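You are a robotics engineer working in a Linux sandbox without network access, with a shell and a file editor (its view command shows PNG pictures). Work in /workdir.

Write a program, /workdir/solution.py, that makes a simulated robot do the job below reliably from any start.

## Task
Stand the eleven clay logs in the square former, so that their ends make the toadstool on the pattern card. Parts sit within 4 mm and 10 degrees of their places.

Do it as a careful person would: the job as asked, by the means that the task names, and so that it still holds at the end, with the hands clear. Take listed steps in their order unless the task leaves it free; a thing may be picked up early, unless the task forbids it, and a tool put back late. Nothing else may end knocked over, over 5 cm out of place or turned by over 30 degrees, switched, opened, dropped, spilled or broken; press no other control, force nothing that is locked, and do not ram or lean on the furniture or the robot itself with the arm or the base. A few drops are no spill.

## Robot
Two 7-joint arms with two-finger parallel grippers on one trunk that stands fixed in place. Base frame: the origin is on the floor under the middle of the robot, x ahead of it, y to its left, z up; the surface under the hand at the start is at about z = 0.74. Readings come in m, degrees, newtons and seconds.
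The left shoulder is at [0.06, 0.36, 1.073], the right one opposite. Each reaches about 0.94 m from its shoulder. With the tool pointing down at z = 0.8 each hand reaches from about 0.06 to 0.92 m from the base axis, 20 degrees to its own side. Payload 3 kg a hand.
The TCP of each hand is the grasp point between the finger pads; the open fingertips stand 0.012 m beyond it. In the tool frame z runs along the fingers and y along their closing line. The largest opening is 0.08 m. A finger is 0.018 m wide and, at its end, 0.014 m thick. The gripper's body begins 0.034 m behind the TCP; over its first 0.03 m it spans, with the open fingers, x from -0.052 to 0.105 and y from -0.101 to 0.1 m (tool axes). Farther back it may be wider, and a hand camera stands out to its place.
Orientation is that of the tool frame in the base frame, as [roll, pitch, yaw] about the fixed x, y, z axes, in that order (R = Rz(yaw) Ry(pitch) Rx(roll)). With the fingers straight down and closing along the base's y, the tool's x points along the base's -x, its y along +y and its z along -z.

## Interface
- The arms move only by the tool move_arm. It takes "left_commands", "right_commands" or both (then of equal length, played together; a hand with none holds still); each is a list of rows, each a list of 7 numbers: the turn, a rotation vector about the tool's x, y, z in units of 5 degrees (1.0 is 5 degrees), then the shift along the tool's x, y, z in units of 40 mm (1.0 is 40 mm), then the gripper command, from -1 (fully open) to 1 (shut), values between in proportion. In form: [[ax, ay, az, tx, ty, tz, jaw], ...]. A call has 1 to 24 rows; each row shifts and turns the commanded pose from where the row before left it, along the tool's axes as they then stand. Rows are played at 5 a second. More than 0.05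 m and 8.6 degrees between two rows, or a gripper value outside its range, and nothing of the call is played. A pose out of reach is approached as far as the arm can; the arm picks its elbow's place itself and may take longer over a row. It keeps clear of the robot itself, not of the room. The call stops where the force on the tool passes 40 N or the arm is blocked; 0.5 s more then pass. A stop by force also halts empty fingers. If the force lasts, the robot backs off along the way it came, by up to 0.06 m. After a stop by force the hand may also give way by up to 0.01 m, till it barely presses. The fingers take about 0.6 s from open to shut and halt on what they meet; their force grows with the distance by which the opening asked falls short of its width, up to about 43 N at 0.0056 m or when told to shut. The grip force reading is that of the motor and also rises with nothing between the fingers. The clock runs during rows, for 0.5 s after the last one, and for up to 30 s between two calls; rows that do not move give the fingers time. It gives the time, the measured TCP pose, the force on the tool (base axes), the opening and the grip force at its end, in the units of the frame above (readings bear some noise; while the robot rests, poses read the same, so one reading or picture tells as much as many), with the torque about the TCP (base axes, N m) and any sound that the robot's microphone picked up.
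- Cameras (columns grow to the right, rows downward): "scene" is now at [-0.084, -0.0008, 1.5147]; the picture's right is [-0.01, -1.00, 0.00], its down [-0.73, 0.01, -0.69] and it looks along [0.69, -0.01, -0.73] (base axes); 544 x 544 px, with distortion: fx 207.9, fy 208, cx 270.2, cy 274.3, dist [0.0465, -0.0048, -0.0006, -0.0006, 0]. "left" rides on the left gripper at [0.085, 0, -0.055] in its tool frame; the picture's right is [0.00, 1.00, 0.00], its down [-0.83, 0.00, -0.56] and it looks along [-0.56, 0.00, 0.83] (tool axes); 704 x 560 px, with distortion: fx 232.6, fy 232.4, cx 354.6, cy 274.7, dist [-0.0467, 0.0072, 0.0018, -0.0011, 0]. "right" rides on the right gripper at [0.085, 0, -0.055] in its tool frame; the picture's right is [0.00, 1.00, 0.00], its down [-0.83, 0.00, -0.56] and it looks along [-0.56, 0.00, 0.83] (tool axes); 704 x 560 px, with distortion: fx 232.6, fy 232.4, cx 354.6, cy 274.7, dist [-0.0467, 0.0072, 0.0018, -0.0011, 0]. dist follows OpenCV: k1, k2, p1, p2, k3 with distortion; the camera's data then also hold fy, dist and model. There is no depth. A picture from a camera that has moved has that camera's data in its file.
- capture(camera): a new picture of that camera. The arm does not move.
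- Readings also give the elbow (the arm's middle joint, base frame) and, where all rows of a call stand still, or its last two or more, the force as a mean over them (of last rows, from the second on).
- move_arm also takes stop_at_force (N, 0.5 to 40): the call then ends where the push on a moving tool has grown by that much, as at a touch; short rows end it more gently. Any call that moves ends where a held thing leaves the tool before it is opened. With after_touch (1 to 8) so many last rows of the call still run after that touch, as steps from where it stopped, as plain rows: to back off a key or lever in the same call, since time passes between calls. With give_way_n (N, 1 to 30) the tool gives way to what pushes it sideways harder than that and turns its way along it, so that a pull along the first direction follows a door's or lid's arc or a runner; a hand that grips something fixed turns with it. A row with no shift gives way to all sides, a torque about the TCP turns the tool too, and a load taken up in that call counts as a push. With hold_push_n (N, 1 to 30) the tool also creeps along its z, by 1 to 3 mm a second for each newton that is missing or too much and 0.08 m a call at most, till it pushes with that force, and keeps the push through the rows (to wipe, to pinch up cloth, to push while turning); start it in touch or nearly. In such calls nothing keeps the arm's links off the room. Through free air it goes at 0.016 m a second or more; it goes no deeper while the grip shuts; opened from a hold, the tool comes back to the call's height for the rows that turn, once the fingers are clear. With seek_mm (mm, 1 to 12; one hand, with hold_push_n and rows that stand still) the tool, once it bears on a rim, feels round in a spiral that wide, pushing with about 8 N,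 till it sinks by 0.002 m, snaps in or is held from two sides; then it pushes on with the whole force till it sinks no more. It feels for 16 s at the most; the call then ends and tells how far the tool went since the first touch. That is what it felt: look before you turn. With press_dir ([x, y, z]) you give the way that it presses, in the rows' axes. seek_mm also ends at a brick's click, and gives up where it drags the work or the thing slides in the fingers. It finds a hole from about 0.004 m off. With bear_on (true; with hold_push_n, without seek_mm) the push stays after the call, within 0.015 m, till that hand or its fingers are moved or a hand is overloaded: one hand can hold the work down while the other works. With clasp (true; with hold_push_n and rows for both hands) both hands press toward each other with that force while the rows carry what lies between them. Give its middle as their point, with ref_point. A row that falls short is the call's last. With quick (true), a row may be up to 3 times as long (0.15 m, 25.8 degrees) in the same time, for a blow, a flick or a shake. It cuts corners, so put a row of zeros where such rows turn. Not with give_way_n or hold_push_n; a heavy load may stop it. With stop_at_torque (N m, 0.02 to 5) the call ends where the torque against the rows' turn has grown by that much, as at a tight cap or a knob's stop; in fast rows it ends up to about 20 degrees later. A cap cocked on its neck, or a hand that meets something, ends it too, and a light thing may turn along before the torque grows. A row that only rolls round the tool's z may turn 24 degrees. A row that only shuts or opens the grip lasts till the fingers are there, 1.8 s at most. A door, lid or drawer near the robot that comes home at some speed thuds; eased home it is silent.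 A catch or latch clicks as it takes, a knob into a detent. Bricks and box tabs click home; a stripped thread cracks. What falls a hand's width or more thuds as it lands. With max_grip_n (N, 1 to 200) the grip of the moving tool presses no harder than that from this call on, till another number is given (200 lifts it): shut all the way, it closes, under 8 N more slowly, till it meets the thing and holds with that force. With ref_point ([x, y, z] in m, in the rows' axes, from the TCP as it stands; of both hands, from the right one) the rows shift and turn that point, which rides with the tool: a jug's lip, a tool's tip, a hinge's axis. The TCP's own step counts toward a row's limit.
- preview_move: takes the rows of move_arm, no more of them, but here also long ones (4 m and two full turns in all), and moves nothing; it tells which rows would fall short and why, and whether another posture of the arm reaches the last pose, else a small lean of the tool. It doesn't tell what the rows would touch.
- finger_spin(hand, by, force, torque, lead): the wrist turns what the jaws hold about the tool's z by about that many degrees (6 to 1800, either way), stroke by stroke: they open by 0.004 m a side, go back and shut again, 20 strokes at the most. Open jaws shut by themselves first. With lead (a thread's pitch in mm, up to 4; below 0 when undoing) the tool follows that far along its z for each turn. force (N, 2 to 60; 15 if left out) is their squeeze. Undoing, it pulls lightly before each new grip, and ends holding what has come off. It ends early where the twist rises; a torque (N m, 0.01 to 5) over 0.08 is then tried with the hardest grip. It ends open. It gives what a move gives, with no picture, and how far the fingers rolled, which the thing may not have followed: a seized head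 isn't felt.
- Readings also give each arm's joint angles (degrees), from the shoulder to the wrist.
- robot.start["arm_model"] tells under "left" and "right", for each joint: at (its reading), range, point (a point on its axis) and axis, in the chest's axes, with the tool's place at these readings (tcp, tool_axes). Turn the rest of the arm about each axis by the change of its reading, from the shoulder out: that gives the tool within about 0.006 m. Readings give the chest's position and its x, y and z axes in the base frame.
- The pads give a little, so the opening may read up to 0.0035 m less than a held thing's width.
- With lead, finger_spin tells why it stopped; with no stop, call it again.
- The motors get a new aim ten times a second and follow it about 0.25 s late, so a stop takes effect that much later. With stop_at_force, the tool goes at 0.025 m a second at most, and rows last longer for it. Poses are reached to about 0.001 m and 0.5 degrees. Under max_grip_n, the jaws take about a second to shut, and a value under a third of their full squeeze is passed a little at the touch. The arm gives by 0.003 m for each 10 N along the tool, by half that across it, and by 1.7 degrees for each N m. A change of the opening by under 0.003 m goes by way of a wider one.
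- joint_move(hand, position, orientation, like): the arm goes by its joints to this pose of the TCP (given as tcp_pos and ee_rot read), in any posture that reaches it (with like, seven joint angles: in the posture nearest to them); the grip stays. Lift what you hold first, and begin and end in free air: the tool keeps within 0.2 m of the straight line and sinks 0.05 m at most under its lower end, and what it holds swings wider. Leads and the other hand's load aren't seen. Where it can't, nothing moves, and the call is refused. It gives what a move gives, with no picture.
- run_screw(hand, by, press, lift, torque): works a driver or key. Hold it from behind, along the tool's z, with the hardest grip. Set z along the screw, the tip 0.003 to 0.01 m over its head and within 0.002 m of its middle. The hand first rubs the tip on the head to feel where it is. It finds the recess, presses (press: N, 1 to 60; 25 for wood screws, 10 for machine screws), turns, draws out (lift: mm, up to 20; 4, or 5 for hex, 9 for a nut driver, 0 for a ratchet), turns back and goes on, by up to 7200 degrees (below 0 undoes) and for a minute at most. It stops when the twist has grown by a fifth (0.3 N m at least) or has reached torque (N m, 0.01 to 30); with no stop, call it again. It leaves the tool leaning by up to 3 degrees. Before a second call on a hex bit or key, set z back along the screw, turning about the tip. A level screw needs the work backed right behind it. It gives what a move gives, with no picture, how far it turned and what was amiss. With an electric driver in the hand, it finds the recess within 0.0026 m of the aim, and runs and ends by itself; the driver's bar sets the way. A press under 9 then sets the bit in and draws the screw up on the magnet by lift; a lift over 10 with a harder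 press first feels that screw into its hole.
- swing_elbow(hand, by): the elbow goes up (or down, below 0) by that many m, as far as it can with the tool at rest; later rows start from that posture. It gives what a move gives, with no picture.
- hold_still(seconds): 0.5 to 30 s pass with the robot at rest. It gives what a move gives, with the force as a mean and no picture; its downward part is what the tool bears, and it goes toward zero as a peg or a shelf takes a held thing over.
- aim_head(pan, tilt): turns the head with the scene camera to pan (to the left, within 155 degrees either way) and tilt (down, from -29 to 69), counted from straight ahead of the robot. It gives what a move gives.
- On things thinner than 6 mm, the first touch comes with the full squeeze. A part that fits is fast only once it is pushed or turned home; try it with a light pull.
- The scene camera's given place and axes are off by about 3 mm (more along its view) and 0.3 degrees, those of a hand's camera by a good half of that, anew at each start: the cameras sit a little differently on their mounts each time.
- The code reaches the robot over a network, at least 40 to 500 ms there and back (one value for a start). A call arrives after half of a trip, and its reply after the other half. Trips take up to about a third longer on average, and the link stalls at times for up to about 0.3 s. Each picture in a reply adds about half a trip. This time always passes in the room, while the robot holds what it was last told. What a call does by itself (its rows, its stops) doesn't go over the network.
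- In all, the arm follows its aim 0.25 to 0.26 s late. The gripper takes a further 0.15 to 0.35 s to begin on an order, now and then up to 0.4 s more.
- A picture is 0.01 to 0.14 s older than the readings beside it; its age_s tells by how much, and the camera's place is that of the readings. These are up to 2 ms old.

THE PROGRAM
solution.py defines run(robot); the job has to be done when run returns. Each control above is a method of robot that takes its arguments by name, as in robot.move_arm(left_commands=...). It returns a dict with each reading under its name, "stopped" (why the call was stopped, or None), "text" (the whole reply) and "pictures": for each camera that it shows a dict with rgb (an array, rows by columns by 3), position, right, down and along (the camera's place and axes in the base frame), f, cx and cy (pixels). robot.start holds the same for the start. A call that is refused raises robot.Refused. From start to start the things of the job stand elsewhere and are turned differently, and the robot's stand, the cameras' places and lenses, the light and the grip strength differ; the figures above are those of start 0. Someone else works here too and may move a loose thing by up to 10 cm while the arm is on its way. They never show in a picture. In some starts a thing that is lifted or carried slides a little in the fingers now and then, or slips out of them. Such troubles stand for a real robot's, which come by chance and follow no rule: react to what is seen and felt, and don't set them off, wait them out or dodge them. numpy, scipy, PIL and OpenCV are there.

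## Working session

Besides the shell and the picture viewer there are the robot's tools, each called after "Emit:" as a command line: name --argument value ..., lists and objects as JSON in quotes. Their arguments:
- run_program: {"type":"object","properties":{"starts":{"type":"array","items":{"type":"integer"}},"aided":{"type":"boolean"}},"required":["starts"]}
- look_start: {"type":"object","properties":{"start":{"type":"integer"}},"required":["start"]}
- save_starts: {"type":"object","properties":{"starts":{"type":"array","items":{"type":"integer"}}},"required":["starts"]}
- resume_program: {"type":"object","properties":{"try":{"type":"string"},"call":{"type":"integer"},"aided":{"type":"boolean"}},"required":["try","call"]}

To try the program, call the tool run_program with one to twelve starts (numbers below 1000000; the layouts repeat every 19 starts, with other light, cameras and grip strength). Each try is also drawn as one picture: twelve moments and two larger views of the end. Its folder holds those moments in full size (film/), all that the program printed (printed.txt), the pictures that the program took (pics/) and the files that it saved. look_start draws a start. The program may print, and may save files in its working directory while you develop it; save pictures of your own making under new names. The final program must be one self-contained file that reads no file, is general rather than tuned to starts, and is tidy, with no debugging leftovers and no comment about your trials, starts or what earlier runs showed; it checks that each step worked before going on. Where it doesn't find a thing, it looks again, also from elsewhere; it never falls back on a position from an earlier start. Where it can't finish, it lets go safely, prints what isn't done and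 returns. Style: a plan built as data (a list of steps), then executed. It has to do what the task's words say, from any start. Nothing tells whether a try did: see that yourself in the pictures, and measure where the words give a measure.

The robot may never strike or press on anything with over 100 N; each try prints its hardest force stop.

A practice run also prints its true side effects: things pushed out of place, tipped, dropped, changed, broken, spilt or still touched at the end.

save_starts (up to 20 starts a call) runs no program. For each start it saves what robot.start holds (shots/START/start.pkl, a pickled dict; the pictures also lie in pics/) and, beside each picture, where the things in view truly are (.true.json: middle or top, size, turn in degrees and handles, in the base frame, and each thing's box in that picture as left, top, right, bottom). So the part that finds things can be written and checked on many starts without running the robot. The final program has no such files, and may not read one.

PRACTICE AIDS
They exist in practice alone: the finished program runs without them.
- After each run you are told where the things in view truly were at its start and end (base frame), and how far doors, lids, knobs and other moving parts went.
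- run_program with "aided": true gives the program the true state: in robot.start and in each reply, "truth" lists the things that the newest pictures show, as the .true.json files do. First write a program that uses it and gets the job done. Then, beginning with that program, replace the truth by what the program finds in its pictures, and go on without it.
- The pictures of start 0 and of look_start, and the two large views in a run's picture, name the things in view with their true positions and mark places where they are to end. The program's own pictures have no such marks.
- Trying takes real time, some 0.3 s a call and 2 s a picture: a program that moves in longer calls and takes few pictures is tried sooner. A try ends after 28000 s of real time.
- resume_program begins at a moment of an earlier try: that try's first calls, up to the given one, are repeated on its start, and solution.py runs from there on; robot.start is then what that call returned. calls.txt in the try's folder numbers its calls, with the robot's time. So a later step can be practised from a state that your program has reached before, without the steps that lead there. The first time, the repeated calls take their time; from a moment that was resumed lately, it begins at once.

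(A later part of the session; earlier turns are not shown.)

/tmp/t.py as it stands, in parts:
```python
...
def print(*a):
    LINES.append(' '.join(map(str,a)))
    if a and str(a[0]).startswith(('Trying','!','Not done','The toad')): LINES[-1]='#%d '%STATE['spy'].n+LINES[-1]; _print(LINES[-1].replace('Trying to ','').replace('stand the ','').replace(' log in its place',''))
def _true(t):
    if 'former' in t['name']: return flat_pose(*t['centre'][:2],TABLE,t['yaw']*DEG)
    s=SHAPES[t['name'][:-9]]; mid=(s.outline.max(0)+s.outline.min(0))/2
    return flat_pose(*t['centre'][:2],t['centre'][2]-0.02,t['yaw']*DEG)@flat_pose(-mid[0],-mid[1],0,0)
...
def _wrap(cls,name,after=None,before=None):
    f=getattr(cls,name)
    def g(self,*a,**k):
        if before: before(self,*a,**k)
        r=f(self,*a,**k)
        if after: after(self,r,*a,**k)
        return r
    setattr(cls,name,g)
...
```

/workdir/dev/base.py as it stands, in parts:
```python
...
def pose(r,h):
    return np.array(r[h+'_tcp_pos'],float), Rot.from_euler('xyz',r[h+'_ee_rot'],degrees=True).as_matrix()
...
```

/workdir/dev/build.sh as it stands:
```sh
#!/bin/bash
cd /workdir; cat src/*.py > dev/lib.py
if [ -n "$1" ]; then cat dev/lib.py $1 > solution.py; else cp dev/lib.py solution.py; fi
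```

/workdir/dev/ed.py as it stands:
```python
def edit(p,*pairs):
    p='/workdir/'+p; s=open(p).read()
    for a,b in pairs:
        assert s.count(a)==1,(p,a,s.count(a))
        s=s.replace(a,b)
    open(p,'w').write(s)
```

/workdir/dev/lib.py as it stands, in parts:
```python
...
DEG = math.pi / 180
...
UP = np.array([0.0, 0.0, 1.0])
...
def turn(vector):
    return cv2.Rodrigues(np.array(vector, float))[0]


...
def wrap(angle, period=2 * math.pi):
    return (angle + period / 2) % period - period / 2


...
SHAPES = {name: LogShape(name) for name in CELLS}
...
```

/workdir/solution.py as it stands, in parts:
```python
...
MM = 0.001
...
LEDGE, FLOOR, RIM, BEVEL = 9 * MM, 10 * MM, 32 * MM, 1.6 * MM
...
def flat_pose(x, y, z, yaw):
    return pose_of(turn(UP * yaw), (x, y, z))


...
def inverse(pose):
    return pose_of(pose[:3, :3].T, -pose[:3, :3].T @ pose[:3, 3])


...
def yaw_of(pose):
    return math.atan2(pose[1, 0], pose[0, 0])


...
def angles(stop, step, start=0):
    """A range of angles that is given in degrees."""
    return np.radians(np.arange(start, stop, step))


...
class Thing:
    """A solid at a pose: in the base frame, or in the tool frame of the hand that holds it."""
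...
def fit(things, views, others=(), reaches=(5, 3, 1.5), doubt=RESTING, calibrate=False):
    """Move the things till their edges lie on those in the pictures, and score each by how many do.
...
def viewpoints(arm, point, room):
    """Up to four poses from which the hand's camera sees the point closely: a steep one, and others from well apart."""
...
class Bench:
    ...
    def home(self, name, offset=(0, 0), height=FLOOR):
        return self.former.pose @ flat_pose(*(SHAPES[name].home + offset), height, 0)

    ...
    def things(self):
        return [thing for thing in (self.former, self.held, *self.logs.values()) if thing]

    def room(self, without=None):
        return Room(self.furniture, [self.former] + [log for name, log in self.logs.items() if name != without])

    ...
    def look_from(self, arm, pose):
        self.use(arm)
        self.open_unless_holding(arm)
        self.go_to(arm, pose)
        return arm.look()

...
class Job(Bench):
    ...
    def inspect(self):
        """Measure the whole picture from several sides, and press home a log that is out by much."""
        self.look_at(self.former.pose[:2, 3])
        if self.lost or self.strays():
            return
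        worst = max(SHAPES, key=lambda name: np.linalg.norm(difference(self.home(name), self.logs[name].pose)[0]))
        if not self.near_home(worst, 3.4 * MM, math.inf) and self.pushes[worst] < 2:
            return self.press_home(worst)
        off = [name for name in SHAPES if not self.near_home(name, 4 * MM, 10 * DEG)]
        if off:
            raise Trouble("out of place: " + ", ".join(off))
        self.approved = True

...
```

Emit:
run_program --starts '[113,114,115,116,117,118]'

```text
start 113: the program ran to its end; ended at 488 s after 260 calls; force stops 0; side effects: none; picture: runs/047_start113/film.png
truly, at the start (base frame, m): square cane former middle [0.762, -0.265, 0.756], turned 95.0 degrees; dark green clay log middle [0.676, 0.162, 0.76], turned -154.0 degrees; light green clay log middle [0.52, -0.093, 0.76], turned -10.0 degrees; small blue clay log middle [0.789, 0.068, 0.76], turned -117.0 degrees; cream clay log middle [0.837, 0.154, 0.76], turned 130.0 degrees; large blue clay log middle [0.635, -0.003, 0.76], turned -54.0 degrees; brown clay log middle [0.753, 0.19, 0.76], turned 94.0 degrees; small red clay log middle [0.75, -0.119, 0.76], turned -35.0 degrees; large red clay log middle [0.562, 0.002, 0.76], turned 22.0 degrees; medium red clay log middle [0.61, 0.066, 0.76], turned 60.0 degrees; yellow clay log middle [0.707, -0.007, 0.76], turned 116.0 degrees; curved blue clay log middle [0.602, -0.145, 0.76], turned 23.0 degrees; tiny purple toadstool middle [0.519, 0.312, 0.758], turned -90.0 degrees; stone well middle [0.587, 0.31, 0.75], turned -90.0 degrees; blue garden seat middle [0.649, 0.31, 0.755], turned -102.0 degrees; baking pin middle [0.672, -0.435, 0.818], turned -90.0 degrees
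truly, at the end (base frame, m): square cane former middle [0.762, -0.265, 0.756], turned 95.0 degrees; dark green clay log middle [0.732, -0.255, 0.77], turned -84.0 degrees; light green clay log middle [0.734, -0.287, 0.77], turned -85.0 degrees; small blue clay log middle [0.752, -0.243, 0.77], turned -84.0 degrees; cream clay log middle [0.748, -0.262, 0.77], turned -84.0 degrees; large blue clay log middle [0.756, -0.286, 0.77], turned -84.0 degrees; brown clay log middle [0.763, -0.265, 0.77], turned -83.0 degrees; small red clay log middle [0.777, -0.239, 0.77], turned -84.0 degrees; large red clay log middle [0.783, -0.263, 0.77], turned -83.0 degrees; medium red clay log middle [0.782, -0.284, 0.77], turned -83.0 degrees; yellow clay log middle [0.783, -0.24, 0.77], turned -84.0 degrees; curved blue clay log middle [0.786, -0.285, 0.77], turned -85.0 degrees; garden base middle [0.632, 0.562, 0.753], turned -90.0 degrees; baking pin middle [0.672, -0.435, 0.818], turned -90.0 degrees; tiny orange toadstool middle [0.482, 0.447, 0.758], turned -90.0 degrees; baking pin middle [0.722, -0.435, 0.818], turned -90.0 degrees
The toadstool stands in the former.

start 114: the program ran to its end; ended at 410 s after 215 calls; force stops 0; side effects: none; picture: runs/047_start114/film.png
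truly, at the start (base frame, m): square cane former middle [0.712, 0.007, 0.756], turned 70.0 degrees; dark green clay log middle [0.582, -0.154, 0.76], turned -179.0 degrees; light green clay log middle [0.696, -0.139, 0.76], turned -44.0 degrees; small blue clay log middle [0.821, 0.219, 0.76], turned 35.0 degrees; cream clay log middle [0.606, -0.015, 0.76], turned 57.0 degrees; large blue clay log middle [0.478, 0.032, 0.76], turned -125.0 degrees; brown clay log middle [0.636, 0.218, 0.76], turned -69.0 degrees; small red clay log middle [0.611, -0.284, 0.76], turned 115.0 degrees; large red clay log middle [0.542, 0.023, 0.76], turned -4.0 degrees; medium red clay log middle [0.756, -0.169, 0.76], turned -27.0 degrees; yellow clay log middle [0.757, 0.185, 0.76], turned 151.0 degrees; curved blue clay log middle [0.616, 0.149, 0.76], turned 78.0 degrees; picket fence middle [0.652, 0.357, 0.755], turned -84.0 degrees; blue garden seat middle [0.599, 0.36, 0.755], turned -102.0 degrees; picket fence middle [0.699, 0.357, 0.755], turned -95.0 degrees; rose arch middle [0.605, 0.434, 0.768], turned -82.0 degrees
truly, at the end (base frame, m): square cane former middle [0.712, 0.007, 0.756], turned 70.0 degrees; dark green clay log middle [0.689, 0.029, 0.77], turned -109.0 degrees; light green clay log middle [0.677, -0.002, 0.77], turned -110.0 degrees; small blue clay log middle [0.712, 0.031, 0.77], turned -108.0 degrees; cream clay log middle [0.7, 0.016, 0.77], turned -110.0 degrees; large blue clay log middle [0.697, -0.01, 0.77], turned -110.0 degrees; brown clay log middle [0.712, 0.007, 0.77], turned -109.0 degrees; small red clay log middle [0.736, 0.024, 0.77], turned -110.0 degrees; large red clay log middle [0.731, 0.0, 0.77], turned -109.0 degrees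; medium red clay log middle [0.721, -0.018, 0.77], turned -109.0 degrees; yellow clay log middle [0.739, 0.02, 0.77], turned -109.0 degrees; curved blue clay log middle [0.725, -0.022, 0.77], turned -111.0 degrees; garden base middle [0.582, 0.612, 0.753], turned -90.0 degrees; rose arch middle [0.605, 0.434, 0.768], turned -82.0 degrees; steel baking rack middle [0.672, -0.535, 0.763], turned -90.0 degrees; orange snail middle [0.546, 0.433, 0.756], turned -70.0 degrees
The toadstool stands in the former.

start 115: the program ran to its end; ended at 491 s after 272 calls; force stops 0; side effects: none; picture: runs/047_start115/film.png
truly, at the start (base frame, m): square cane former middle [0.578, -0.189, 0.756], turned -118.0 degrees; dark green clay log middle [0.739, 0.027, 0.76], turned 144.0 degrees; light green clay log middle [0.664, -0.027, 0.76], turned -132.0 degrees; small blue clay log middle [0.695, 0.151, 0.76], turned 175.0 degrees; cream clay log middle [0.54, 0.202, 0.76], turned 55.0 degrees; large blue clay log middle [0.747, -0.281, 0.76], turned 88.0 degrees; brown clay log middle [0.574, 0.08, 0.76], turned 103.0 degrees; small red clay log middle [0.72, -0.092, 0.76], turned 173.0 degrees; large red clay log middle [0.734, 0.226, 0.76], turned 178.0 degrees; medium red clay log middle [0.794, -0.192, 0.76], turned -116.0 degrees; yellow clay log middle [0.593, -0.035, 0.76], turned 151.0 degrees; curved blue clay log middle [0.649, 0.02, 0.76], turned -86.0 degrees; baking pin middle [0.622, -0.385, 0.818], turned -90.0 degrees; baking pin middle [0.672, -0.385, 0.818], turned -90.0 degrees; baking pin middle [0.722, -0.385, 0.818], turned -90.0 degrees; drilled pin block middle [0.672, -0.385, 0.754], turned -90.0 degrees
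truly, at the end (base frame, m): square cane former middle [0.578, -0.189, 0.756], turned -118.0 degrees; dark green clay log middle [0.553, -0.209, 0.77], turned -28.0 degrees; light green clay log middle [0.581, -0.224, 0.77], turned -28.0 degrees; small blue clay log middle [0.553, -0.186, 0.77], turned -27.0 degrees; cream clay log middle [0.568, -0.2, 0.77], turned -28.0 degrees; large blue clay log middle [0.592, -0.207, 0.77], turned -28.0 degrees; brown clay log middle [0.578, -0.189, 0.77], turned -28.0 degrees; small red clay log middle [0.563, -0.162, 0.77], turned -28.0 degrees; large red clay log middle [0.586, -0.171, 0.77], turned -28.0 degrees; medium red clay log middle [0.602, -0.183, 0.77], turned -28.0 degrees; yellow clay log middle [0.569, -0.158, 0.77], turned -28.0 degrees; curved blue clay log middle [0.607, -0.181, 0.77], turned -32.0 degrees; garden base middle [0.582, 0.612, 0.753], turned -90.0 degrees; rose arch middle [0.605, 0.434, 0.768], turned -82.0 degrees; steel baking rack middle [0.672, -0.535, 0.763], turned -90.0 degrees; orange snail middle [0.546, 0.434, 0.756], turned -70.0 degrees
Trying to stand the curved blue log in its place: the curved blue log met the rim.
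The toadstool stands in the former.

start 116: the program ran to its end; ended at 406 s after 229 calls; force stops 0; side effects: none; picture: runs/047_start116/film.png
truly, at the start (base frame, m): square cane former middle [0.709, 0.019, 0.756], turned 73.0 degrees; dark green clay log middle [0.581, -0.067, 0.76], turned -110.0 degrees; light green clay log middle [0.58, -0.119, 0.76], turned 173.0 degrees; small blue clay log middle [0.781, -0.12, 0.76], turned 36.0 degrees; cream clay log middle [0.61, 0.091, 0.76], turned 77.0 degrees; large blue clay log middle [0.692, -0.145, 0.76], turned -89.0 degrees; brown clay log middle [0.545, 0.041, 0.76], turned 1.0 degrees; small red clay log middle [0.431, -0.063, 0.76], turned -128.0 degrees; large red clay log middle [0.569, 0.182, 0.76], turned 87.0 degrees; medium red clay log middle [0.628, -0.174, 0.76], turned -153.0 degrees; yellow clay log middle [0.823, 0.198, 0.76], turned -128.0 degrees; curved blue clay log middle [0.466, -0.212, 0.76], turned 106.0 degrees; blue garden seat middle [0.599, 0.31, 0.755], turned -102.0 degrees; picket fence middle [0.652, 0.307, 0.755], turned -84.0 degrees; stone well middle [0.537, 0.31, 0.75], turned -90.0 degrees; picket fence middle [0.699, 0.307, 0.755], turned -95.0 degrees
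truly, at the end (base frame, m): square cane former middle [0.709, 0.019, 0.756], turned 73.0 degrees; dark green clay log middle [0.685, 0.04, 0.77], turned -109.0 degrees; light green clay log middle [0.675, 0.009, 0.77], turned -108.0 degrees; small blue clay log middle [0.708, 0.044, 0.77], turned -107.0 degrees; cream clay log middle [0.697, 0.028, 0.77], turned -108.0 degrees; large blue clay log middle [0.694, 0.003, 0.77], turned -108.0 degrees; brown clay log middle [0.709, 0.019, 0.77], turned -108.0 degrees; small red clay log middle [0.733, 0.038, 0.77], turned -108.0 degrees; large red clay log middle [0.728, 0.014, 0.77], turned -108.0 degrees; medium red clay log middle [0.719, -0.005, 0.77], turned -108.0 degrees; yellow clay log middle [0.736, 0.035, 0.77], turned -106.0 degrees; curved blue clay log middle [0.723, -0.009, 0.77], turned -108.0 degrees; baking pin middle [0.622, -0.435, 0.818], turned -90.0 degrees; garden base middle [0.582, 0.562, 0.753], turned -90.0 degrees; baking pin middle [0.672, -0.435, 0.818], turned -90.0 degrees; steel baking rack middle [0.672, -0.585, 0.763], turned -90.0 degrees
The toadstool stands in the former.

start 117: the program ran to its end; ended at 542 s after 272 calls; force stops 0; side effects: none; picture: runs/047_start117/film.png
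truly, at the start (base frame, m): square cane former middle [0.428, 0.003, 0.756], turned 112.0 degrees; dark green clay log middle [0.698, 0.124, 0.76], turned -100.0 degrees; light green clay log middle [0.598, 0.128, 0.76], turned -159.0 degrees; small blue clay log middle [0.753, 0.097, 0.76], turned 94.0 degrees; cream clay log middle [0.728, -0.024, 0.76], turned 91.0 degrees; large blue clay log middle [0.642, -0.001, 0.76], turned 41.0 degrees; brown clay log middle [0.601, 0.215, 0.76], turned -50.0 degrees; small red clay log middle [0.724, 0.021, 0.76], turned 54.0 degrees; large red clay log middle [0.58, 0.011, 0.76], turned -3.0 degrees; medium red clay log middle [0.762, -0.071, 0.76], turned 34.0 degrees; yellow clay log middle [0.773, 0.01, 0.76], turned -130.0 degrees; curved blue clay log middle [0.593, -0.096, 0.76], turned -144.0 degrees; picket fence middle [0.652, 0.407, 0.755], turned -84.0 degrees; picket fence middle [0.699, 0.407, 0.755], turned -95.0 degrees; blue garden seat middle [0.599, 0.41, 0.755], turned -102.0 degrees; stone well middle [0.537, 0.41, 0.75], turned -90.0 degrees
truly, at the end (base frame, m): square cane former middle [0.428, 0.003, 0.756], turned 112.0 degrees; dark green clay log middle [0.396, 0.004, 0.77], turned -68.0 degrees; light green clay log middle [0.408, -0.027, 0.77], turned -68.0 degrees; small blue clay log middle [0.412, 0.021, 0.77], turned -67.0 degrees; cream clay log middle [0.414, 0.002, 0.77], turned -68.0 degrees; large blue clay log middle [0.428, -0.019, 0.77], turned -68.0 degrees; brown clay log middle [0.429, 0.003, 0.77], turned -67.0 degrees; small red clay log middle [0.435, 0.032, 0.77], turned -68.0 degrees; large red clay log middle [0.447, 0.01, 0.77], turned -67.0 degrees; medium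 red clay log middle [0.453, -0.01, 0.77], turned -67.0 degrees; yellow clay log middle [0.441, 0.033, 0.77], turned -69.0 degrees; curved blue clay log middle [0.458, -0.011, 0.77], turned -68.0 degrees; rose arch middle [0.605, 0.484, 0.768], turned -82.0 degrees; orange snail middle [0.546, 0.483, 0.756], turned -70.0 degrees; tiny yellow toadstool middle [0.482, 0.477, 0.758], turned -90.0 degrees; picket fence middle [0.655, 0.484, 0.755], turned -93.0 degrees
Trying to stand the large blue log in its place: the large blue log is not as it was.
The toadstool stands in the former.

start 118: the program ran to its end; ended at 413 s after 204 calls; force stops 0; side effects: none; picture: runs/047_start118/film.png
truly, at the start (base frame, m): square cane former middle [0.698, -0.104, 0.756], turned -92.0 degrees; dark green clay log middle [0.671, -0.241, 0.76], turned 48.0 degrees; light green clay log middle [0.712, 0.095, 0.76], turned 19.0 degrees; small blue clay log middle [0.615, -0.012, 0.76], turned -54.0 degrees; cream clay log middle [0.574, -0.135, 0.76], turned 156.0 degrees; large blue clay log middle [0.676, -0.371, 0.76], turned 38.0 degrees; brown clay log middle [0.54, 0.057, 0.76], turned 149.0 degrees; small red clay log middle [0.671, 0.149, 0.76], turned -151.0 degrees; large red clay log middle [0.616, 0.153, 0.76], turned -121.0 degrees; medium red clay log middle [0.586, -0.088, 0.76], turned 17.0 degrees; yellow clay log middle [0.786, 0.134, 0.76], turned -22.0 degrees; curved blue clay log middle [0.462, -0.22, 0.76], turned -6.0 degrees; rose arch middle [0.605, 0.334, 0.768], turned -82.0 degrees; blue garden seat middle [0.599, 0.26, 0.755], turned -102.0 degrees; picket fence middle [0.652, 0.257, 0.755], turned -84.0 degrees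; stone well middle [0.537, 0.26, 0.75], turned -90.0 degrees
truly, at the end (base frame, m): square cane former middle [0.698, -0.104, 0.756], turned -92.0 degrees; dark green clay log middle [0.67, -0.09, 0.77], turned -92.0 degrees; light green clay log middle [0.667, -0.123, 0.77], turned -92.0 degrees; small blue clay log middle [0.691, -0.081, 0.77], turned -91.0 degrees; cream clay log middle [0.684, -0.099, 0.77], turned -93.0 degrees; large blue clay log middle [0.689, -0.125, 0.77], turned -92.0 degrees; brown clay log middle [0.699, -0.104, 0.77], turned -92.0 degrees; small red clay log middle [0.717, -0.08, 0.77], turned -92.0 degrees; large red clay log middle [0.719, -0.105, 0.77], turned -92.0 degrees; medium red clay log middle [0.715, -0.125, 0.77], turned -92.0 degrees; yellow clay log middle [0.722, -0.082, 0.77], turned -92.0 degrees; curved blue clay log middle [0.719, -0.127, 0.77], turned -92.0 degrees; baking pin middle [0.622, -0.485, 0.818], turned -90.0 degrees; baking pin middle [0.672, -0.485, 0.818], turned -90.0 degrees; garden base middle [0.582, 0.512, 0.753], turned -90.0 degrees; baking pin middle [0.722, -0.485, 0.818], turned -90.0 degrees
The toadstool stands in the former.
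```

```bash
cd /workdir && cat > dev/chk.py <<'E'
# stdin: one run per line: label, former x y yaw, then 11 x (x y yaw) in the reply's order (mm, degrees)
import sys; sys.path.insert(0,'/workdir/dev')
from lib import *
N=["dark green","light green","small blue","cream","large blue","brown","small red","large red","medium red","yellow","curved blue"]
for line in sys.stdin:
    w=line.split()
    if not w: continue
    v=np.array(w[1:],float).reshape(-1,3); f=v[0]; yaw=f[2]+90*round((v[6][2]-f[2])/90)
    R=turn(UP*yaw*DEG)[:2,:2]; out=[]
    for n,p in zip(N,v[1:]):
        s=SHAPES[n]; mid=((s.outline.max(0)+s.outline.min(0))/2+s.home)*1e3
        out.append((np.linalg.norm(p[:2]-f[:2]-R@mid),abs(wrap(p[2]-yaw,360)),n))
    a=max(out); b=max(out,key=lambda o:o[1])
    print(w[0],'worst %.1f mm (%s), %.0f deg (%s)'%(a[0],a[2],b[1],b[2]))
E
python dev/chk.py <<'E'
113 762 -265 95 732 -255 -84 734 -287 -85 752 -243 -84 748 -262 -84 756 -286 -84 763 -265 -83 777 -239 -84 783 -263 -83 782 -284 -83 783 -240 -84 786 -285 -85
114 712 7 70 689 29 -109 677 -2 -110 712 31 -108 700 16 -110 697 -10 -110 712 7 -109 736 24 -110 731 0 -109 721 -18 -109 739 20 -109 725 -22 -111
115 578 -189 -118 553 -209 -28 581 -224 -28 553 -186 -27 568 -200 -28 592 -207 -28 578 -189 -28 563 -162 -28 586 -171 -28 602 -183 -28 569 -158 -28 607 -181 -32
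116 709 19 73 685 40 -109 675 9 -108 708 44 -107 697 28 -108 694 3 -108 709 19 -108 733 38 -108 728 14 -108 719 -5 -108 736 35 -106 723 -9 -108
117 428 3 112 396 4 -68 408 -27 -68 412 21 -67 414 2 -68 428 -19 -68 429 3 -67 435 32 -68 447 10 -67 453 -10 -67 441 33 -69 458 -11 -68
118 698 -104 -92 670 -90 -92 667 -123 -92 691 -81 -91 684 -99 -93 689 -125 -92 699 -104 -92 717 -80 -92 719 -105 -92 715 -125 -92 722 -82 -92 719 -127 -92
E
```

```text
113 worst 1.7 mm (small red), 2 deg (brown)
114 worst 2.7 mm (yellow), 2 deg (small blue)
115 worst 3.5 mm (medium red), 4 deg (curved blue)
116 worst 2.5 mm (medium red), 2 deg (dark green)
117 worst 1.8 mm (small red), 1 deg (small blue)
118 worst 1.6 mm (curved blue), 1 deg (small blue)
```

View /workdir/runs/047_start115/film.png

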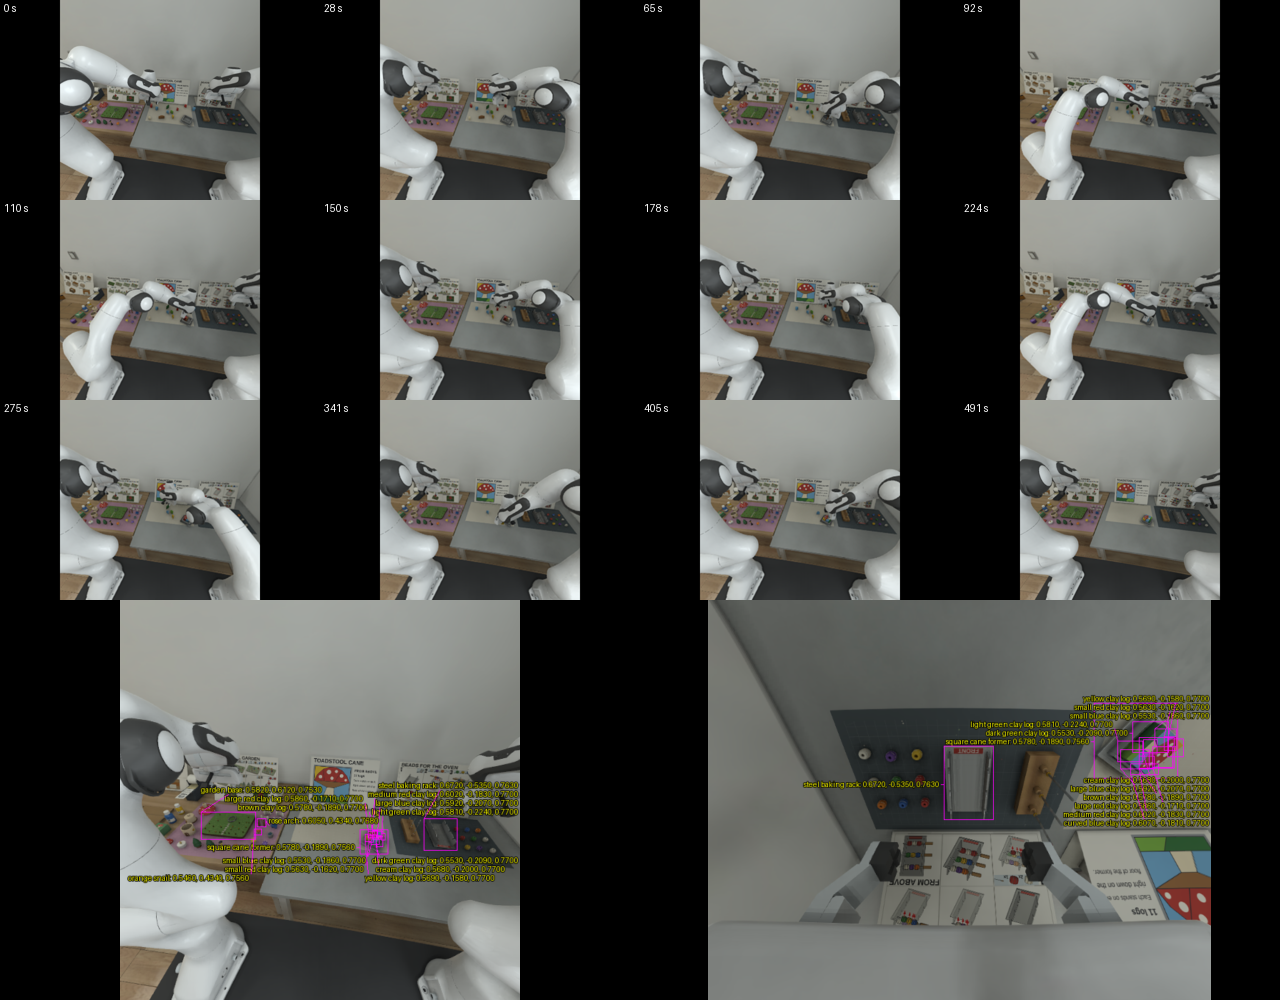

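```bash
cd /workdir && cat > dev/ends.txt <<'E'
113 762 -265 95 732 -255 -84 734 -287 -85 752 -243 -84 748 -262 -84 756 -286 -84 763 -265 -83 777 -239 -84 783 -263 -83 782 -284 -83 783 -240 -84 786 -285 -85
114 712 7 70 689 29 -109 677 -2 -110 712 31 -108 700 16 -110 697 -10 -110 712 7 -109 736 24 -110 731 0 -109 721 -18 -109 739 20 -109 725 -22 -111
115 578 -189 -118 553 -209 -28 581 -224 -28 553 -186 -27 568 -200 -28 592 -207 -28 578 -189 -28 563 -162 -28 586 -171 -28 602 -183 -28 569 -158 -28 607 -181 -32
116 709 19 73 685 40 -109 675 9 -108 708 44 -107 697 28 -108 694 3 -108 709 19 -108 733 38 -108 728 14 -108 719 -5 -108 736 35 -106 723 -9 -108
117 428 3 112 396 4 -68 408 -27 -68 412 21 -67 414 2 -68 428 -19 -68 429 3 -67 435 32 -68 447 10 -67 453 -10 -67 441 33 -69 458 -11 -68
118 698 -104 -92 670 -90 -92 667 -123 -92 691 -81 -91 684 -99 -93 689 -125 -92 699 -104 -92 717 -80 -92 719 -105 -92 715 -125 -92 722 -82 -92 719 -127 -92
E
cat > dev/chk2.py <<'E'
import sys; sys.path.insert(0,'/workdir/dev')
from lib import *
N=["dark green","light green","small blue","cream","large blue","brown","small red","large red","medium red","yellow","curved blue"]
print('   ',*['%11s'%n for n in N])
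for line in sys.stdin:
    w=line.split()
    v=np.array(w[1:],float).reshape(-1,3); f=v[0]; yaw=f[2]+90*round((v[6][2]-f[2])/90)
    R=turn(UP*yaw*DEG)[:2,:2]; out=[]
    for n,p in zip(N,v[1:]):
        s=SHAPES[n]; mid=((s.outline.max(0)+s.outline.min(0))/2+s.home)*1e3
        out.append('(%4.1f %4.1f)'%tuple(R.T@(p[:2]-f[:2])-mid))
    print(w[0],*out)
E
python dev/chk2.py < dev/ends.txt; ls runs/047_start115/pics | tail -12; tail -60 runs/047_start115/calls.txt | cut -c1-170
```

```text
     dark green light green  small blue       cream  large blue       brown   small red   large red  medium red      yellow curved blue
113 (-0.3  0.5) (-0.3 -0.3) (-0.2  0.1) (-0.3  0.3) (-0.6  0.3) ( 0.3 -0.0) ( 0.8 -1.5) (-0.1 -0.4) (-0.4 -0.6) ( 0.1  0.1) (-1.2 -0.9)
114 (-0.6  0.4) ( 0.7 -0.3) ( 0.0 -0.1) (-0.4 -0.4) ( 0.1 -0.2) ( 0.2 -1.0) ( 1.2 -2.0) ( 0.2 -1.3) (-0.6 -1.8) ( 1.8 -2.1) (-0.4 -0.9)
115 (-0.5  0.1) (-0.6  0.0) (-0.9 -1.0) ( 0.3 -0.4) (-0.2 -1.2) ( 0.2 -1.0) (-0.5 -1.9) (-1.3 -1.9) (-2.7 -2.3) ( 0.7  0.1) (-1.4 -2.3)
116 (-0.8  0.4) (-0.2 -0.1) (-1.1 -0.1) (-1.2 -0.1) (-1.3 -1.5) ( 0.2 -1.0) ( 0.2 -1.3) (-0.7 -1.9) (-1.0 -2.3) ( 0.0 -1.9) (-0.5 -1.4)
117 (-0.7  0.2) ( 0.6 -0.3) (-0.1  0.0) (-0.4  0.6) (-0.6 -0.1) ( 0.6 -0.1) ( 1.1 -1.4) ( 0.7 -1.3) ( 0.4 -0.5) ( 0.3  0.3) ( 1.0 -0.5)
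118 (-0.8  1.0) ( 0.3 -0.8) (-0.2  0.3) (-0.6 -0.2) ( 0.3 -0.1) ( 0.2 -0.0) ( 0.8 -0.6) ( 0.3 -0.5) (-0.6 -1.1) ( 0.4  0.2) (-1.0 -1.2)
295_right.json
295_right.png
297_right.json
297_right.png
300_right.json
300_right.png
302_right.json
302_right.png
305_right.json
305_right.png
307_right.json
307_right.png
213 374.1 s capture
214 375.3 s move_arm
215 377.1 s move_arm
216 379.4 s move_arm
217 379.4 s capture
218 382.2 s move_arm
219 384.4 s move_arm
220 385.8 s move_arm
221 386.6 s move_arm
222 388.2 s move_arm
223 388.2 s capture
224 393.9 s move_arm
225 395.5 s move_arm
226 395.6 s capture
227 400.0 s move_arm
228 400.1 s capture
229 405.1 s move_arm
230 405.2 s capture
231 409.1 s move_arm
232 409.1 s capture
233 415.9 s move_arm
234 419.0 s move_arm
235 419.1 s capture
236 421.1 s move_arm
237 422.1 s move_arm
238 423.1 s move_arm
239 424.5 s move_arm
240 427.2 s move_arm
241 427.3 s capture
242 431.1 s move_arm
243 431.1 s capture
244 432.4 s move_arm
245 433.4 s move_arm
246 434.4 s move_arm
247 436.1 s move_arm
248 438.1 s move_arm
249 439.5 s move_arm
250 440.3 s move_arm
251 441.9 s move_arm
252 442.0 s capture
253 444.2 s move_arm
254 444.3 s capture
255 448.8 s move_arm
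256 448.8 s capture
257 453.9 s move_arm
258 454.0 s capture
259 457.8 s move_arm
260 457.9 s capture
261 464.7 s move_arm
262 468.1 s move_arm
263 468.2 s capture
264 472.6 s move_arm
265 472.7 s capture
266 477.8 s move_arm
267 477.9 s capture
268 481.7 s move_arm
269 481.8 s capture
270 488.4 s move_arm
271 489.6 s move_arm
272 490.7 s joint_move
```

```bash
cd /workdir && ls dev/t_*.py && cat > dev/t_end.py <<'E'

# resume near the end: take facing and packed logs from the truth
_sv=Job.survey
def _survey(job):
    _sv(job); T=STATE['T']
    b=_true(T['brown']); f=job.former.pose
    job.former.pose=min((f@flat_pose(0,0,0,a) for a in angles(360,90)),key=lambda p:abs(wrap(yaw_of(p)-yaw_of(b)))); job.facing_chosen=True
    for n in SHAPES:
        if T[n]['centre'][2]>0.765: job.lost.pop(n,None); job.logs[n]=Thing(SHAPES[n],job.home(n))
Job.survey=_survey
STATE['T']={}
_wrap(Arm,'look',lambda a,v: STATE['T'].update(STATE['spy'].truth))
def _rep(job,*a):
    T=STATE['T']; F=_true(T['square cane former']); F=min((F@flat_pose(0,0,0,a) for a in angles(360,90)),key=lambda p:abs(wrap(yaw_of(p)-yaw_of(job.former.pose))))
    print('! former',T['square cane former']['centre'])
    for lab,g in (('true',lambda n:inverse(F@flat_pose(*SHAPES[n].home,FLOOR,0))@_true(T[n])),('seen',lambda n:inverse(job.home(n))@job.logs[n].pose)):
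        print('!',lab,*['%s(%.1f %.1f)'%(''.join(w[0] for w in n.split()),*(g(n)[:2,3]*1e3)) for n in SHAPES if n in job.logs])
_wrap(Job,'look_at',_rep)
E
cat dev/t_log.py dev/t_end.py > /tmp/t.py; echo "CAP=150" >> /tmp/t.py; dev/build.sh /tmp/t.py; sed -i 's/near_home(worst, 3.4 \* MM/near_home(worst, 2.0 * MM/' solution.py; grep -n "near_home(worst" solution.py
```

```text
dev/t_calib.py
dev/t_drop.py
dev/t_grip.py
dev/t_log.py
dev/t_out.py
dev/t_shape.py
dev/t_survey.py
dev/t_touch.py
dev/t_track.py
dev/t_x1.py
1894:        if not self.near_home(worst, 2.0 * MM, math.inf) and self.pushes[worst] < 2:
```

Emit:
resume_program --try "047_start115" --call 271 --aided true

```text
start 115: the program ran to its end; ended at 656 s after 79 calls; force stops 0; side effects: none; picture: runs/048_start115/film.png
truly, at the start (base frame, m): square cane former middle [0.578, -0.189, 0.756], turned -118.0 degrees; dark green clay log middle [0.739, 0.027, 0.76], turned 144.0 degrees; light green clay log middle [0.664, -0.027, 0.76], turned -132.0 degrees; small blue clay log middle [0.695, 0.151, 0.76], turned 175.0 degrees; cream clay log middle [0.54, 0.202, 0.76], turned 55.0 degrees; large blue clay log middle [0.747, -0.281, 0.76], turned 88.0 degrees; brown clay log middle [0.574, 0.08, 0.76], turned 103.0 degrees; small red clay log middle [0.72, -0.092, 0.76], turned 173.0 degrees; large red clay log middle [0.734, 0.226, 0.76], turned 178.0 degrees; medium red clay log middle [0.794, -0.192, 0.76], turned -116.0 degrees; yellow clay log middle [0.593, -0.035, 0.76], turned 151.0 degrees; curved blue clay log middle [0.649, 0.02, 0.76], turned -86.0 degrees; baking pin middle [0.622, -0.385, 0.818], turned -90.0 degrees; baking pin middle [0.672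, -0.385, 0.818], turned -90.0 degrees; baking pin middle [0.722, -0.385, 0.818], turned -90.0 degrees; drilled pin block middle [0.672, -0.385, 0.754], turned -90.0 degrees
truly, at the end (base frame, m): square cane former middle [0.578, -0.189, 0.756], turned -118.0 degrees; dark green clay log middle [0.553, -0.209, 0.77], turned -28.0 degrees; light green clay log middle [0.581, -0.224, 0.77], turned -28.0 degrees; small blue clay log middle [0.553, -0.186, 0.77], turned -27.0 degrees; cream clay log middle [0.568, -0.2, 0.77], turned -28.0 degrees; large blue clay log middle [0.592, -0.207, 0.77], turned -28.0 degrees; brown clay log middle [0.578, -0.189, 0.77], turned -28.0 degrees; small red clay log middle [0.563, -0.162, 0.77], turned -28.0 degrees; large red clay log middle [0.586, -0.171, 0.77], turned -28.0 degrees; medium red clay log middle [0.602, -0.183, 0.77], turned -28.0 degrees; yellow clay log middle [0.569, -0.158, 0.77], turned -28.0 degrees; curved blue clay log middle [0.607, -0.181, 0.77], turned -32.0 degrees; garden base middle [0.582, 0.612, 0.753], turned -90.0 degrees; rose arch middle [0.605, 0.434, 0.768], turned -82.0 degrees; orange snail middle [0.546, 0.434, 0.756], turned -70.0 degrees; steel baking rack middle [0.672, -0.535, 0.763], turned -90.0 degrees
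#48 check the finished picture: the former is not to be seen.
#76 check the finished picture: the former has been moved.
#77 Not done: check the finished picture.
```

```bash
cd /workdir && cut -c1-250 runs/048_start115/log.txt
```

```text
   #2 joint_move right [-31.7, 2.6, 11.5, 123.2, -0.6, 54.3, -19.9] [-31.8, 2.7, 11.4, 123.1, -0.6, 54.3, -20.0] [0.5703, -0.5502, 1.0206] None
   #19 forget yellow survey
   #19 forget curved blue survey
   #19 forget large red survey
   #19 forget small red survey
   #19 forget medium red survey
   #19 forget brown survey
   #19 forget small blue survey
   #19 forget cream survey
   #19 forget large blue survey
   #19 forget dark green survey
   #19 forget light green survey
#19 survey [[84.7, 0.8, -54.2], [83.3, 3.2, -55.5]] 0.4 {} ['yellow', 'curved blue', 'large red', 'small red', 'medium red', 'brown', 'small blue', 'cream', 'large blue', 'dark green', 'light green']
   #33 joint_move right [-98.7, 15.0, 81.2, 122.4, -17.8, 56.5, -7.5] [-27.7, 2.5, 7.3, 123.4, -0.4, 54.0, -20.3] [0.5696, -0.5505, 1.0204] None
#48 Trying to check the finished picture: the former is not to be seen.
   #68 joint_move right [-102.0, 30.9, 88.5, 121.5, -35.2, 62.3, 4.3] [-24.4, 2.5, 4.0, 123.4, -0.1, 54.1, -20.3] [0.5699, -0.5498, 1.0202] None
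#76 Trying to check the finished picture: the former has been moved.
#77 Not done: check the finished picture.
```

```bash
cd /workdir && python - <<'E'
import sys; sys.path.insert(0,'dev'); from ed import edit
edit('dev/t_end.py',
("""    b=_true(T['brown']); f=job.former.pose
""","""    b=_true(T['brown']); f=_true(T['square cane former'])
"""),
("""job.logs[n]=Thing(SHAPES[n],job.home(n))
""","""job.logs[n]=Thing(SHAPES[n],_true(T[n]))
    arm=job.arms[1]; arm.mount.pose=arm.mount.stated.copy()
    views=[job.look_from(arm,p) for p in viewpoints(arm,f[:3,3]+UP*.025,job.room())]
    fit(job.things(),views,(),(5,3,2,1.5),np.array([.3*MM]*2+[1e-6]*3+[1*DEG]),calibrate=True); print('! mount',arm.mount.pose[:3,3]*1e3,job.former.score)
"""))
E
cat dev/t_log.py dev/t_end.py > /tmp/t.py; echo "CAP=150" >> /tmp/t.py; dev/build.sh /tmp/t.py; sed -i 's/near_home(worst, 3.4 \* MM/near_home(worst, 2.0 * MM/' solution.py
```

```text
(no output)
```

Emit:
resume_program --try "047_start115" --call 271 --aided true

```text
start 115: the program ran to its end; ended at 779 s after 126 calls; force stops 0; side effects: none; picture: runs/049_start115/film.png
truly, at the start (base frame, m): square cane former middle [0.578, -0.189, 0.756], turned -118.0 degrees; dark green clay log middle [0.739, 0.027, 0.76], turned 144.0 degrees; light green clay log middle [0.664, -0.027, 0.76], turned -132.0 degrees; small blue clay log middle [0.695, 0.151, 0.76], turned 175.0 degrees; cream clay log middle [0.54, 0.202, 0.76], turned 55.0 degrees; large blue clay log middle [0.747, -0.281, 0.76], turned 88.0 degrees; brown clay log middle [0.574, 0.08, 0.76], turned 103.0 degrees; small red clay log middle [0.72, -0.092, 0.76], turned 173.0 degrees; large red clay log middle [0.734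, 0.226, 0.76], turned 178.0 degrees; medium red clay log middle [0.794, -0.192, 0.76], turned -116.0 degrees; yellow clay log middle [0.593, -0.035, 0.76], turned 151.0 degrees; curved blue clay log middle [0.649, 0.02, 0.76], turned -86.0 degrees; baking pin middle [0.622, -0.385, 0.818], turned -90.0 degrees; baking pin middle [0.672, -0.385, 0.818], turned -90.0 degrees; baking pin middle [0.722, -0.385, 0.818], turned -90.0 degrees; drilled pin block middle [0.672, -0.385, 0.754], turned -90.0 degrees
truly, at the end (base frame, m): square cane former middle [0.578, -0.189, 0.756], turned -118.0 degrees; dark green clay log middle [0.553, -0.209, 0.77], turned -28.0 degrees; light green clay log middle [0.581, -0.224, 0.77], turned -28.0 degrees; small blue clay log middle [0.553, -0.186, 0.77], turned -27.0 degrees; cream clay log middle [0.568, -0.2, 0.77], turned -28.0 degrees; large blue clay log middle [0.592, -0.207, 0.77], turned -28.0 degrees; brown clay log middle [0.578, -0.189, 0.77], turned -28.0 degrees; small red clay log middle [0.564, -0.161, 0.77], turned -27.0 degrees; large red clay log middle [0.589, -0.169, 0.77], turned -28.0 degrees; medium red clay log middle [0.605, -0.183, 0.77], turned -28.0 degrees; yellow clay log middle [0.569, -0.158, 0.77], turned -28.0 degrees; curved blue clay log middle [0.609, -0.179, 0.77], turned -30.0 degrees; garden base middle [0.582, 0.612, 0.753], turned -90.0 degrees; rose arch middle [0.605, 0.434, 0.768], turned -82.0 degrees; steel baking rack middle [0.672, -0.535, 0.763], turned -90.0 degrees; orange snail middle [0.546, 0.434, 0.756], turned -70.0 degrees
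 ! seen y(1.1 0.2) cb(-1.0 -2.7) lr(-0.5 -1.5) sr(-1.1 -1.5) mr(-1.7 -2.7) b(0.3 -1.7) sb(-0.4 -0.7) c(0.5 -0.8) lb(0.2 -1.0) dg(0.3 -0.1) lg(-0.3 0.3)
#55 ! press medium red (-1.7 -2.7 0.5|-0.3 -0.5 0.9)
#55 ! draw medium red [ 0.601 -0.187  0.751] [ 0.604 -0.185  0.75 ]
#68 ! former [0.578, -0.189, 0.756]
#68 ! true y(0.7 0.1) cb(-1.1 -0.5) lr(0.9 0.4) sr(-0.5 -1.9) b(0.2 -1.0) sb(-0.9 -1.0) c(0.3 -0.4) lb(-0.2 -1.2) dg(-0.5 0.1) lg(-0.6 0.0)
#68 ! seen y(1.2 0.1) cb(0.1 -0.8) lr(0.8 -0.1) sr(-0.7 -1.1) b(0.4 -2.0) sb(-0.3 -0.5) c(0.6 -0.9) lb(0.4 -0.9) dg(0.2 -0.2) lg(-0.2 0.2)
#77 ! former [0.578, -0.189, 0.756]
#77 ! true y(0.7 0.1) cb(-1.1 -0.5) lr(0.9 0.4) sr(-0.5 -1.9) mr(-0.9 -1.3) b(0.2 -1.0) sb(-0.9 -1.0) c(0.3 -0.4) lb(-0.2 -1.2) dg(-0.5 0.1) lg(-0.6 0.0)
#77 ! seen y(1.4 0.1) cb(0.1 -0.9) lr(1.3 -0.1) sr(-0.6 -0.9) mr(0.3 -1.9) b(0.4 -1.9) sb(-0.1 -0.7) c(0.8 -0.7) lb(0.3 -1.0) dg(0.5 -0.3) lg(0.0 0.4)
#77 ! press brown (0.4 -1.9 0.5|-0.0 0.1 0.2)
#77 ! draw brown [ 0.578 -0.188  0.75 ] [ 0.578 -0.186  0.75 ]
#90 ! former [0.578, -0.189, 0.756]
#90 ! true y(0.7 0.1) cb(-0.4 0.2) lr(0.9 0.4) sr(-0.0 -0.6) mr(-0.0 -0.9) sb(-0.9 -1.0) c(0.3 -0.4) lb(-0.2 -1.2) dg(-0.5 0.1) lg(-0.6 0.0)
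#90 ! seen y(1.3 0.1) cb(0.1 -0.4) lr(1.3 0.3) sr(-0.4 -0.4) mr(0.8 -1.2) sb(-0.3 -0.5) c(0.7 -1.0) lb(0.4 -0.9) dg(0.3 -0.3) lg(0.0 0.4)
#99 ! former [0.578, -0.189, 0.756]
#99 ! true y(0.7 0.1) cb(-0.4 0.2) lr(0.9 0.4) sr(-0.0 -0.6) mr(-0.0 -0.9) b(0.2 -1.0) sb(-0.9 -1.0) c(0.3 -0.4) lb(-0.2 -1.2) dg(-0.5 0.1) lg(-0.6 0.0)
#99 ! seen y(1.4 0.2) cb(0.1 -0.6) lr(1.5 0.3) sr(-0.8 -0.1) mr(0.9 -1.1) b(0.3 -2.3) sb(-0.1 -0.5) c(0.8 -1.1) lb(0.5 -1.0) dg(0.4 -0.3) lg(0.2 0.1)
#99 ! press brown (0.3 -2.3 0.6|-1.2 0.5 0.1)
#99 ! draw brown [ 0.577 -0.189  0.751] [ 0.578 -0.186  0.75 ]
#112 ! former [0.578, -0.189, 0.756]
#112 ! true y(0.7 0.1) cb(-0.4 0.2) lr(0.4 1.3) sr(-0.0 -0.6) mr(-0.0 -0.9) sb(-0.9 -1.0) c(0.3 -0.4) lb(-0.2 -1.2) dg(-0.5 0.1) lg(-0.6 0.0)
#112 ! seen y(1.5 0.2) cb(0.2 -0.6) lr(1.0 0.3) sr(-0.4 0.2) mr(0.8 -0.8) sb(-0.0 -0.5) c(0.8 -1.2) lb(0.6 -1.2) dg(0.4 -0.2) lg(0.1 0.1)
#121 ! former [0.578, -0.189, 0.756]
#121 ! true y(0.7 0.1) cb(-0.4 0.2) lr(0.4 1.3) sr(-0.0 -0.6) mr(-0.0 -0.9) b(0.2 -1.0) sb(-0.9 -1.0) c(0.3 -0.4) lb(-0.2 -1.2) dg(-0.5 0.1) lg(-0.6 0.0)
#121 ! seen y(1.4 0.1) cb(0.3 -0.5) lr(1.0 0.3) sr(-0.6 0.3) mr(0.8 -0.7) b(0.5 -2.5) sb(-0.0 -0.5) c(0.8 -1.3) lb(0.6 -0.9) dg(0.5 -0.0) lg(0.1 0.2)
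#124 The toadstool stands in the former.
```

```bash
cd /workdir && grep -v "forget\|measure" runs/049_start115/log.txt | cut -c1-250
```

```text
   #2 joint_move right [-31.7, 2.6, 11.5, 123.2, -0.6, 54.3, -19.9] [-31.8, 2.7, 11.4, 123.1, -0.6, 54.3, -20.0] [0.57, -0.5504, 1.0206] None
#19 Trying to find the card and the former: the former is not to be seen.
   #29 joint_move right [-36.0, 2.3, 15.7, 123.7, -0.9, 54.0, -19.7] [-36.0, 2.4, 15.7, 123.5, -1.0, 54.1, -19.6] [0.5691, -0.5496, 1.0205] None
#37 survey [[85.4, 0.5, -55.2], [86.1, 0.2, -58.0]] 0.54 {} ['yellow', 'curved blue', 'large red', 'small red', 'medium red', 'brown', 'small blue', 'cream', 'large blue', 'dark green', 'light green']
#46 ! mount [ 8.67835861e+01  1.24460180e-02 -5.71290708e+01] 0.627094973773288
      former 0.62 (-0.0 -0.4 0.0|0.0 -0.0 -0.1)
#55 ! former [0.578, -0.189, 0.756]
#55 ! true y(0.7 0.1) cb(-1.0 -2.7) lr(-1.3 -1.9) sr(-0.5 -1.9) mr(-2.7 -2.3) b(0.2 -1.0) sb(-0.9 -1.0) c(0.3 -0.4) lb(-0.2 -1.2) dg(-0.5 0.1) lg(-0.6 0.0)
#55 ! seen y(1.1 0.2) cb(-1.0 -2.7) lr(-0.5 -1.5) sr(-1.1 -1.5) mr(-1.7 -2.7) b(0.3 -1.7) sb(-0.4 -0.7) c(0.5 -0.8) lb(0.2 -1.0) dg(0.3 -0.1) lg(-0.3 0.3)
#55 ! press medium red (-1.7 -2.7 0.5|-0.3 -0.5 0.9)
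#55 ! draw medium red [ 0.601 -0.187  0.751] [ 0.604 -0.185  0.75 ]
   #58 STOP stopped in row 14 (right hand): touch [0.5999, -0.1826, 0.8023] [-0.2, 0.8, 0.3] []
      former 0.60 (-0.1 -0.6 -0.0|0.0 -0.0 0.0)
#68 ! former [0.578, -0.189, 0.756]
#68 ! true y(0.7 0.1) cb(-1.1 -0.5) lr(0.9 0.4) sr(-0.5 -1.9) b(0.2 -1.0) sb(-0.9 -1.0) c(0.3 -0.4) lb(-0.2 -1.2) dg(-0.5 0.1) lg(-0.6 0.0)
#68 ! seen y(1.2 0.1) cb(0.1 -0.8) lr(0.8 -0.1) sr(-0.7 -1.1) b(0.4 -2.0) sb(-0.3 -0.5) c(0.6 -0.9) lb(0.4 -0.9) dg(0.2 -0.2) lg(-0.2 0.2)
#68 identify red [ 0.578 -0.189] 4 True 0s medium red 0.98 (0.2 -0.5 -0.0|-0.2 -0.3 -0.1)
      former 0.63 (-0.2 -0.5 -0.0|0.0 -0.0 -0.0)
#77 ! former [0.578, -0.189, 0.756]
#77 ! true y(0.7 0.1) cb(-1.1 -0.5) lr(0.9 0.4) sr(-0.5 -1.9) mr(-0.9 -1.3) b(0.2 -1.0) sb(-0.9 -1.0) c(0.3 -0.4) lb(-0.2 -1.2) dg(-0.5 0.1) lg(-0.6 0.0)
#77 ! seen y(1.4 0.1) cb(0.1 -0.9) lr(1.3 -0.1) sr(-0.6 -0.9) mr(0.3 -1.9) b(0.4 -1.9) sb(-0.1 -0.7) c(0.8 -0.7) lb(0.3 -1.0) dg(0.5 -0.3) lg(0.0 0.4)
#77 ! press brown (0.4 -1.9 0.5|-0.0 0.1 0.2)
#77 ! draw brown [ 0.578 -0.188  0.75 ] [ 0.578 -0.186  0.75 ]
   #80 STOP stopped in row 15 (right hand): touch [0.5763, -0.1886, 0.8023] [0.1, 0.1, 0.2] []
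      former 0.60 (-0.1 -0.4 -0.0|0.0 -0.0 -0.0)
#90 ! former [0.578, -0.189, 0.756]
#90 ! true y(0.7 0.1) cb(-0.4 0.2) lr(0.9 0.4) sr(-0.0 -0.6) mr(-0.0 -0.9) sb(-0.9 -1.0) c(0.3 -0.4) lb(-0.2 -1.2) dg(-0.5 0.1) lg(-0.6 0.0)
#90 ! seen y(1.3 0.1) cb(0.1 -0.4) lr(1.3 0.3) sr(-0.4 -0.4) mr(0.8 -1.2) sb(-0.3 -0.5) c(0.7 -1.0) lb(0.4 -0.9) dg(0.3 -0.3) lg(0.0 0.4)
#90 identify brown [ 0.578 -0.189] 4 True 0s brown 1.01 (-1.7 -0.9 0.1|-1.1 0.1 0.2)
      former 0.63 (-0.2 -0.5 -0.0|0.0 -0.0 -0.0)
#99 ! former [0.578, -0.189, 0.756]
#99 ! true y(0.7 0.1) cb(-0.4 0.2) lr(0.9 0.4) sr(-0.0 -0.6) mr(-0.0 -0.9) b(0.2 -1.0) sb(-0.9 -1.0) c(0.3 -0.4) lb(-0.2 -1.2) dg(-0.5 0.1) lg(-0.6 0.0)
#99 ! seen y(1.4 0.2) cb(0.1 -0.6) lr(1.5 0.3) sr(-0.8 -0.1) mr(0.9 -1.1) b(0.3 -2.3) sb(-0.1 -0.5) c(0.8 -1.1) lb(0.5 -1.0) dg(0.4 -0.3) lg(0.2 0.1)
#99 ! press brown (0.3 -2.3 0.6|-1.2 0.5 0.1)
#99 ! draw brown [ 0.577 -0.189  0.751] [ 0.578 -0.186  0.75 ]
      former 0.62 (-0.2 -0.6 -0.0|0.0 -0.0 0.0)
#112 ! former [0.578, -0.189, 0.756]
#112 ! true y(0.7 0.1) cb(-0.4 0.2) lr(0.4 1.3) sr(-0.0 -0.6) mr(-0.0 -0.9) sb(-0.9 -1.0) c(0.3 -0.4) lb(-0.2 -1.2) dg(-0.5 0.1) lg(-0.6 0.0)
#112 ! seen y(1.5 0.2) cb(0.2 -0.6) lr(1.0 0.3) sr(-0.4 0.2) mr(0.8 -0.8) sb(-0.0 -0.5) c(0.8 -1.2) lb(0.6 -1.2) dg(0.4 -0.2) lg(0.1 0.1)
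#112 identify brown [ 0.578 -0.189] 4 True 0s brown 0.98 (0.0 -1.1 0.3|-1.2 0.1 -0.1)
      former 0.64 (-0.2 -0.6 -0.0|0.0 -0.0 0.0)
#121 ! former [0.578, -0.189, 0.756]
#121 ! true y(0.7 0.1) cb(-0.4 0.2) lr(0.4 1.3) sr(-0.0 -0.6) mr(-0.0 -0.9) b(0.2 -1.0) sb(-0.9 -1.0) c(0.3 -0.4) lb(-0.2 -1.2) dg(-0.5 0.1) lg(-0.6 0.0)
#121 ! seen y(1.4 0.1) cb(0.3 -0.5) lr(1.0 0.3) sr(-0.6 0.3) mr(0.8 -0.7) b(0.5 -2.5) sb(-0.0 -0.5) c(0.8 -1.3) lb(0.6 -0.9) dg(0.5 -0.0) lg(0.1 0.2)
   #124 joint_move right [-96.7, 11.3, 78.5, 122.9, -13.4, 55.8, -10.6] [-29.9, 2.6, 9.5, 123.3, -0.5, 54.1, -20.3] [0.57, -0.5498, 1.0202] None
#124 The toadstool stands in the former.
```

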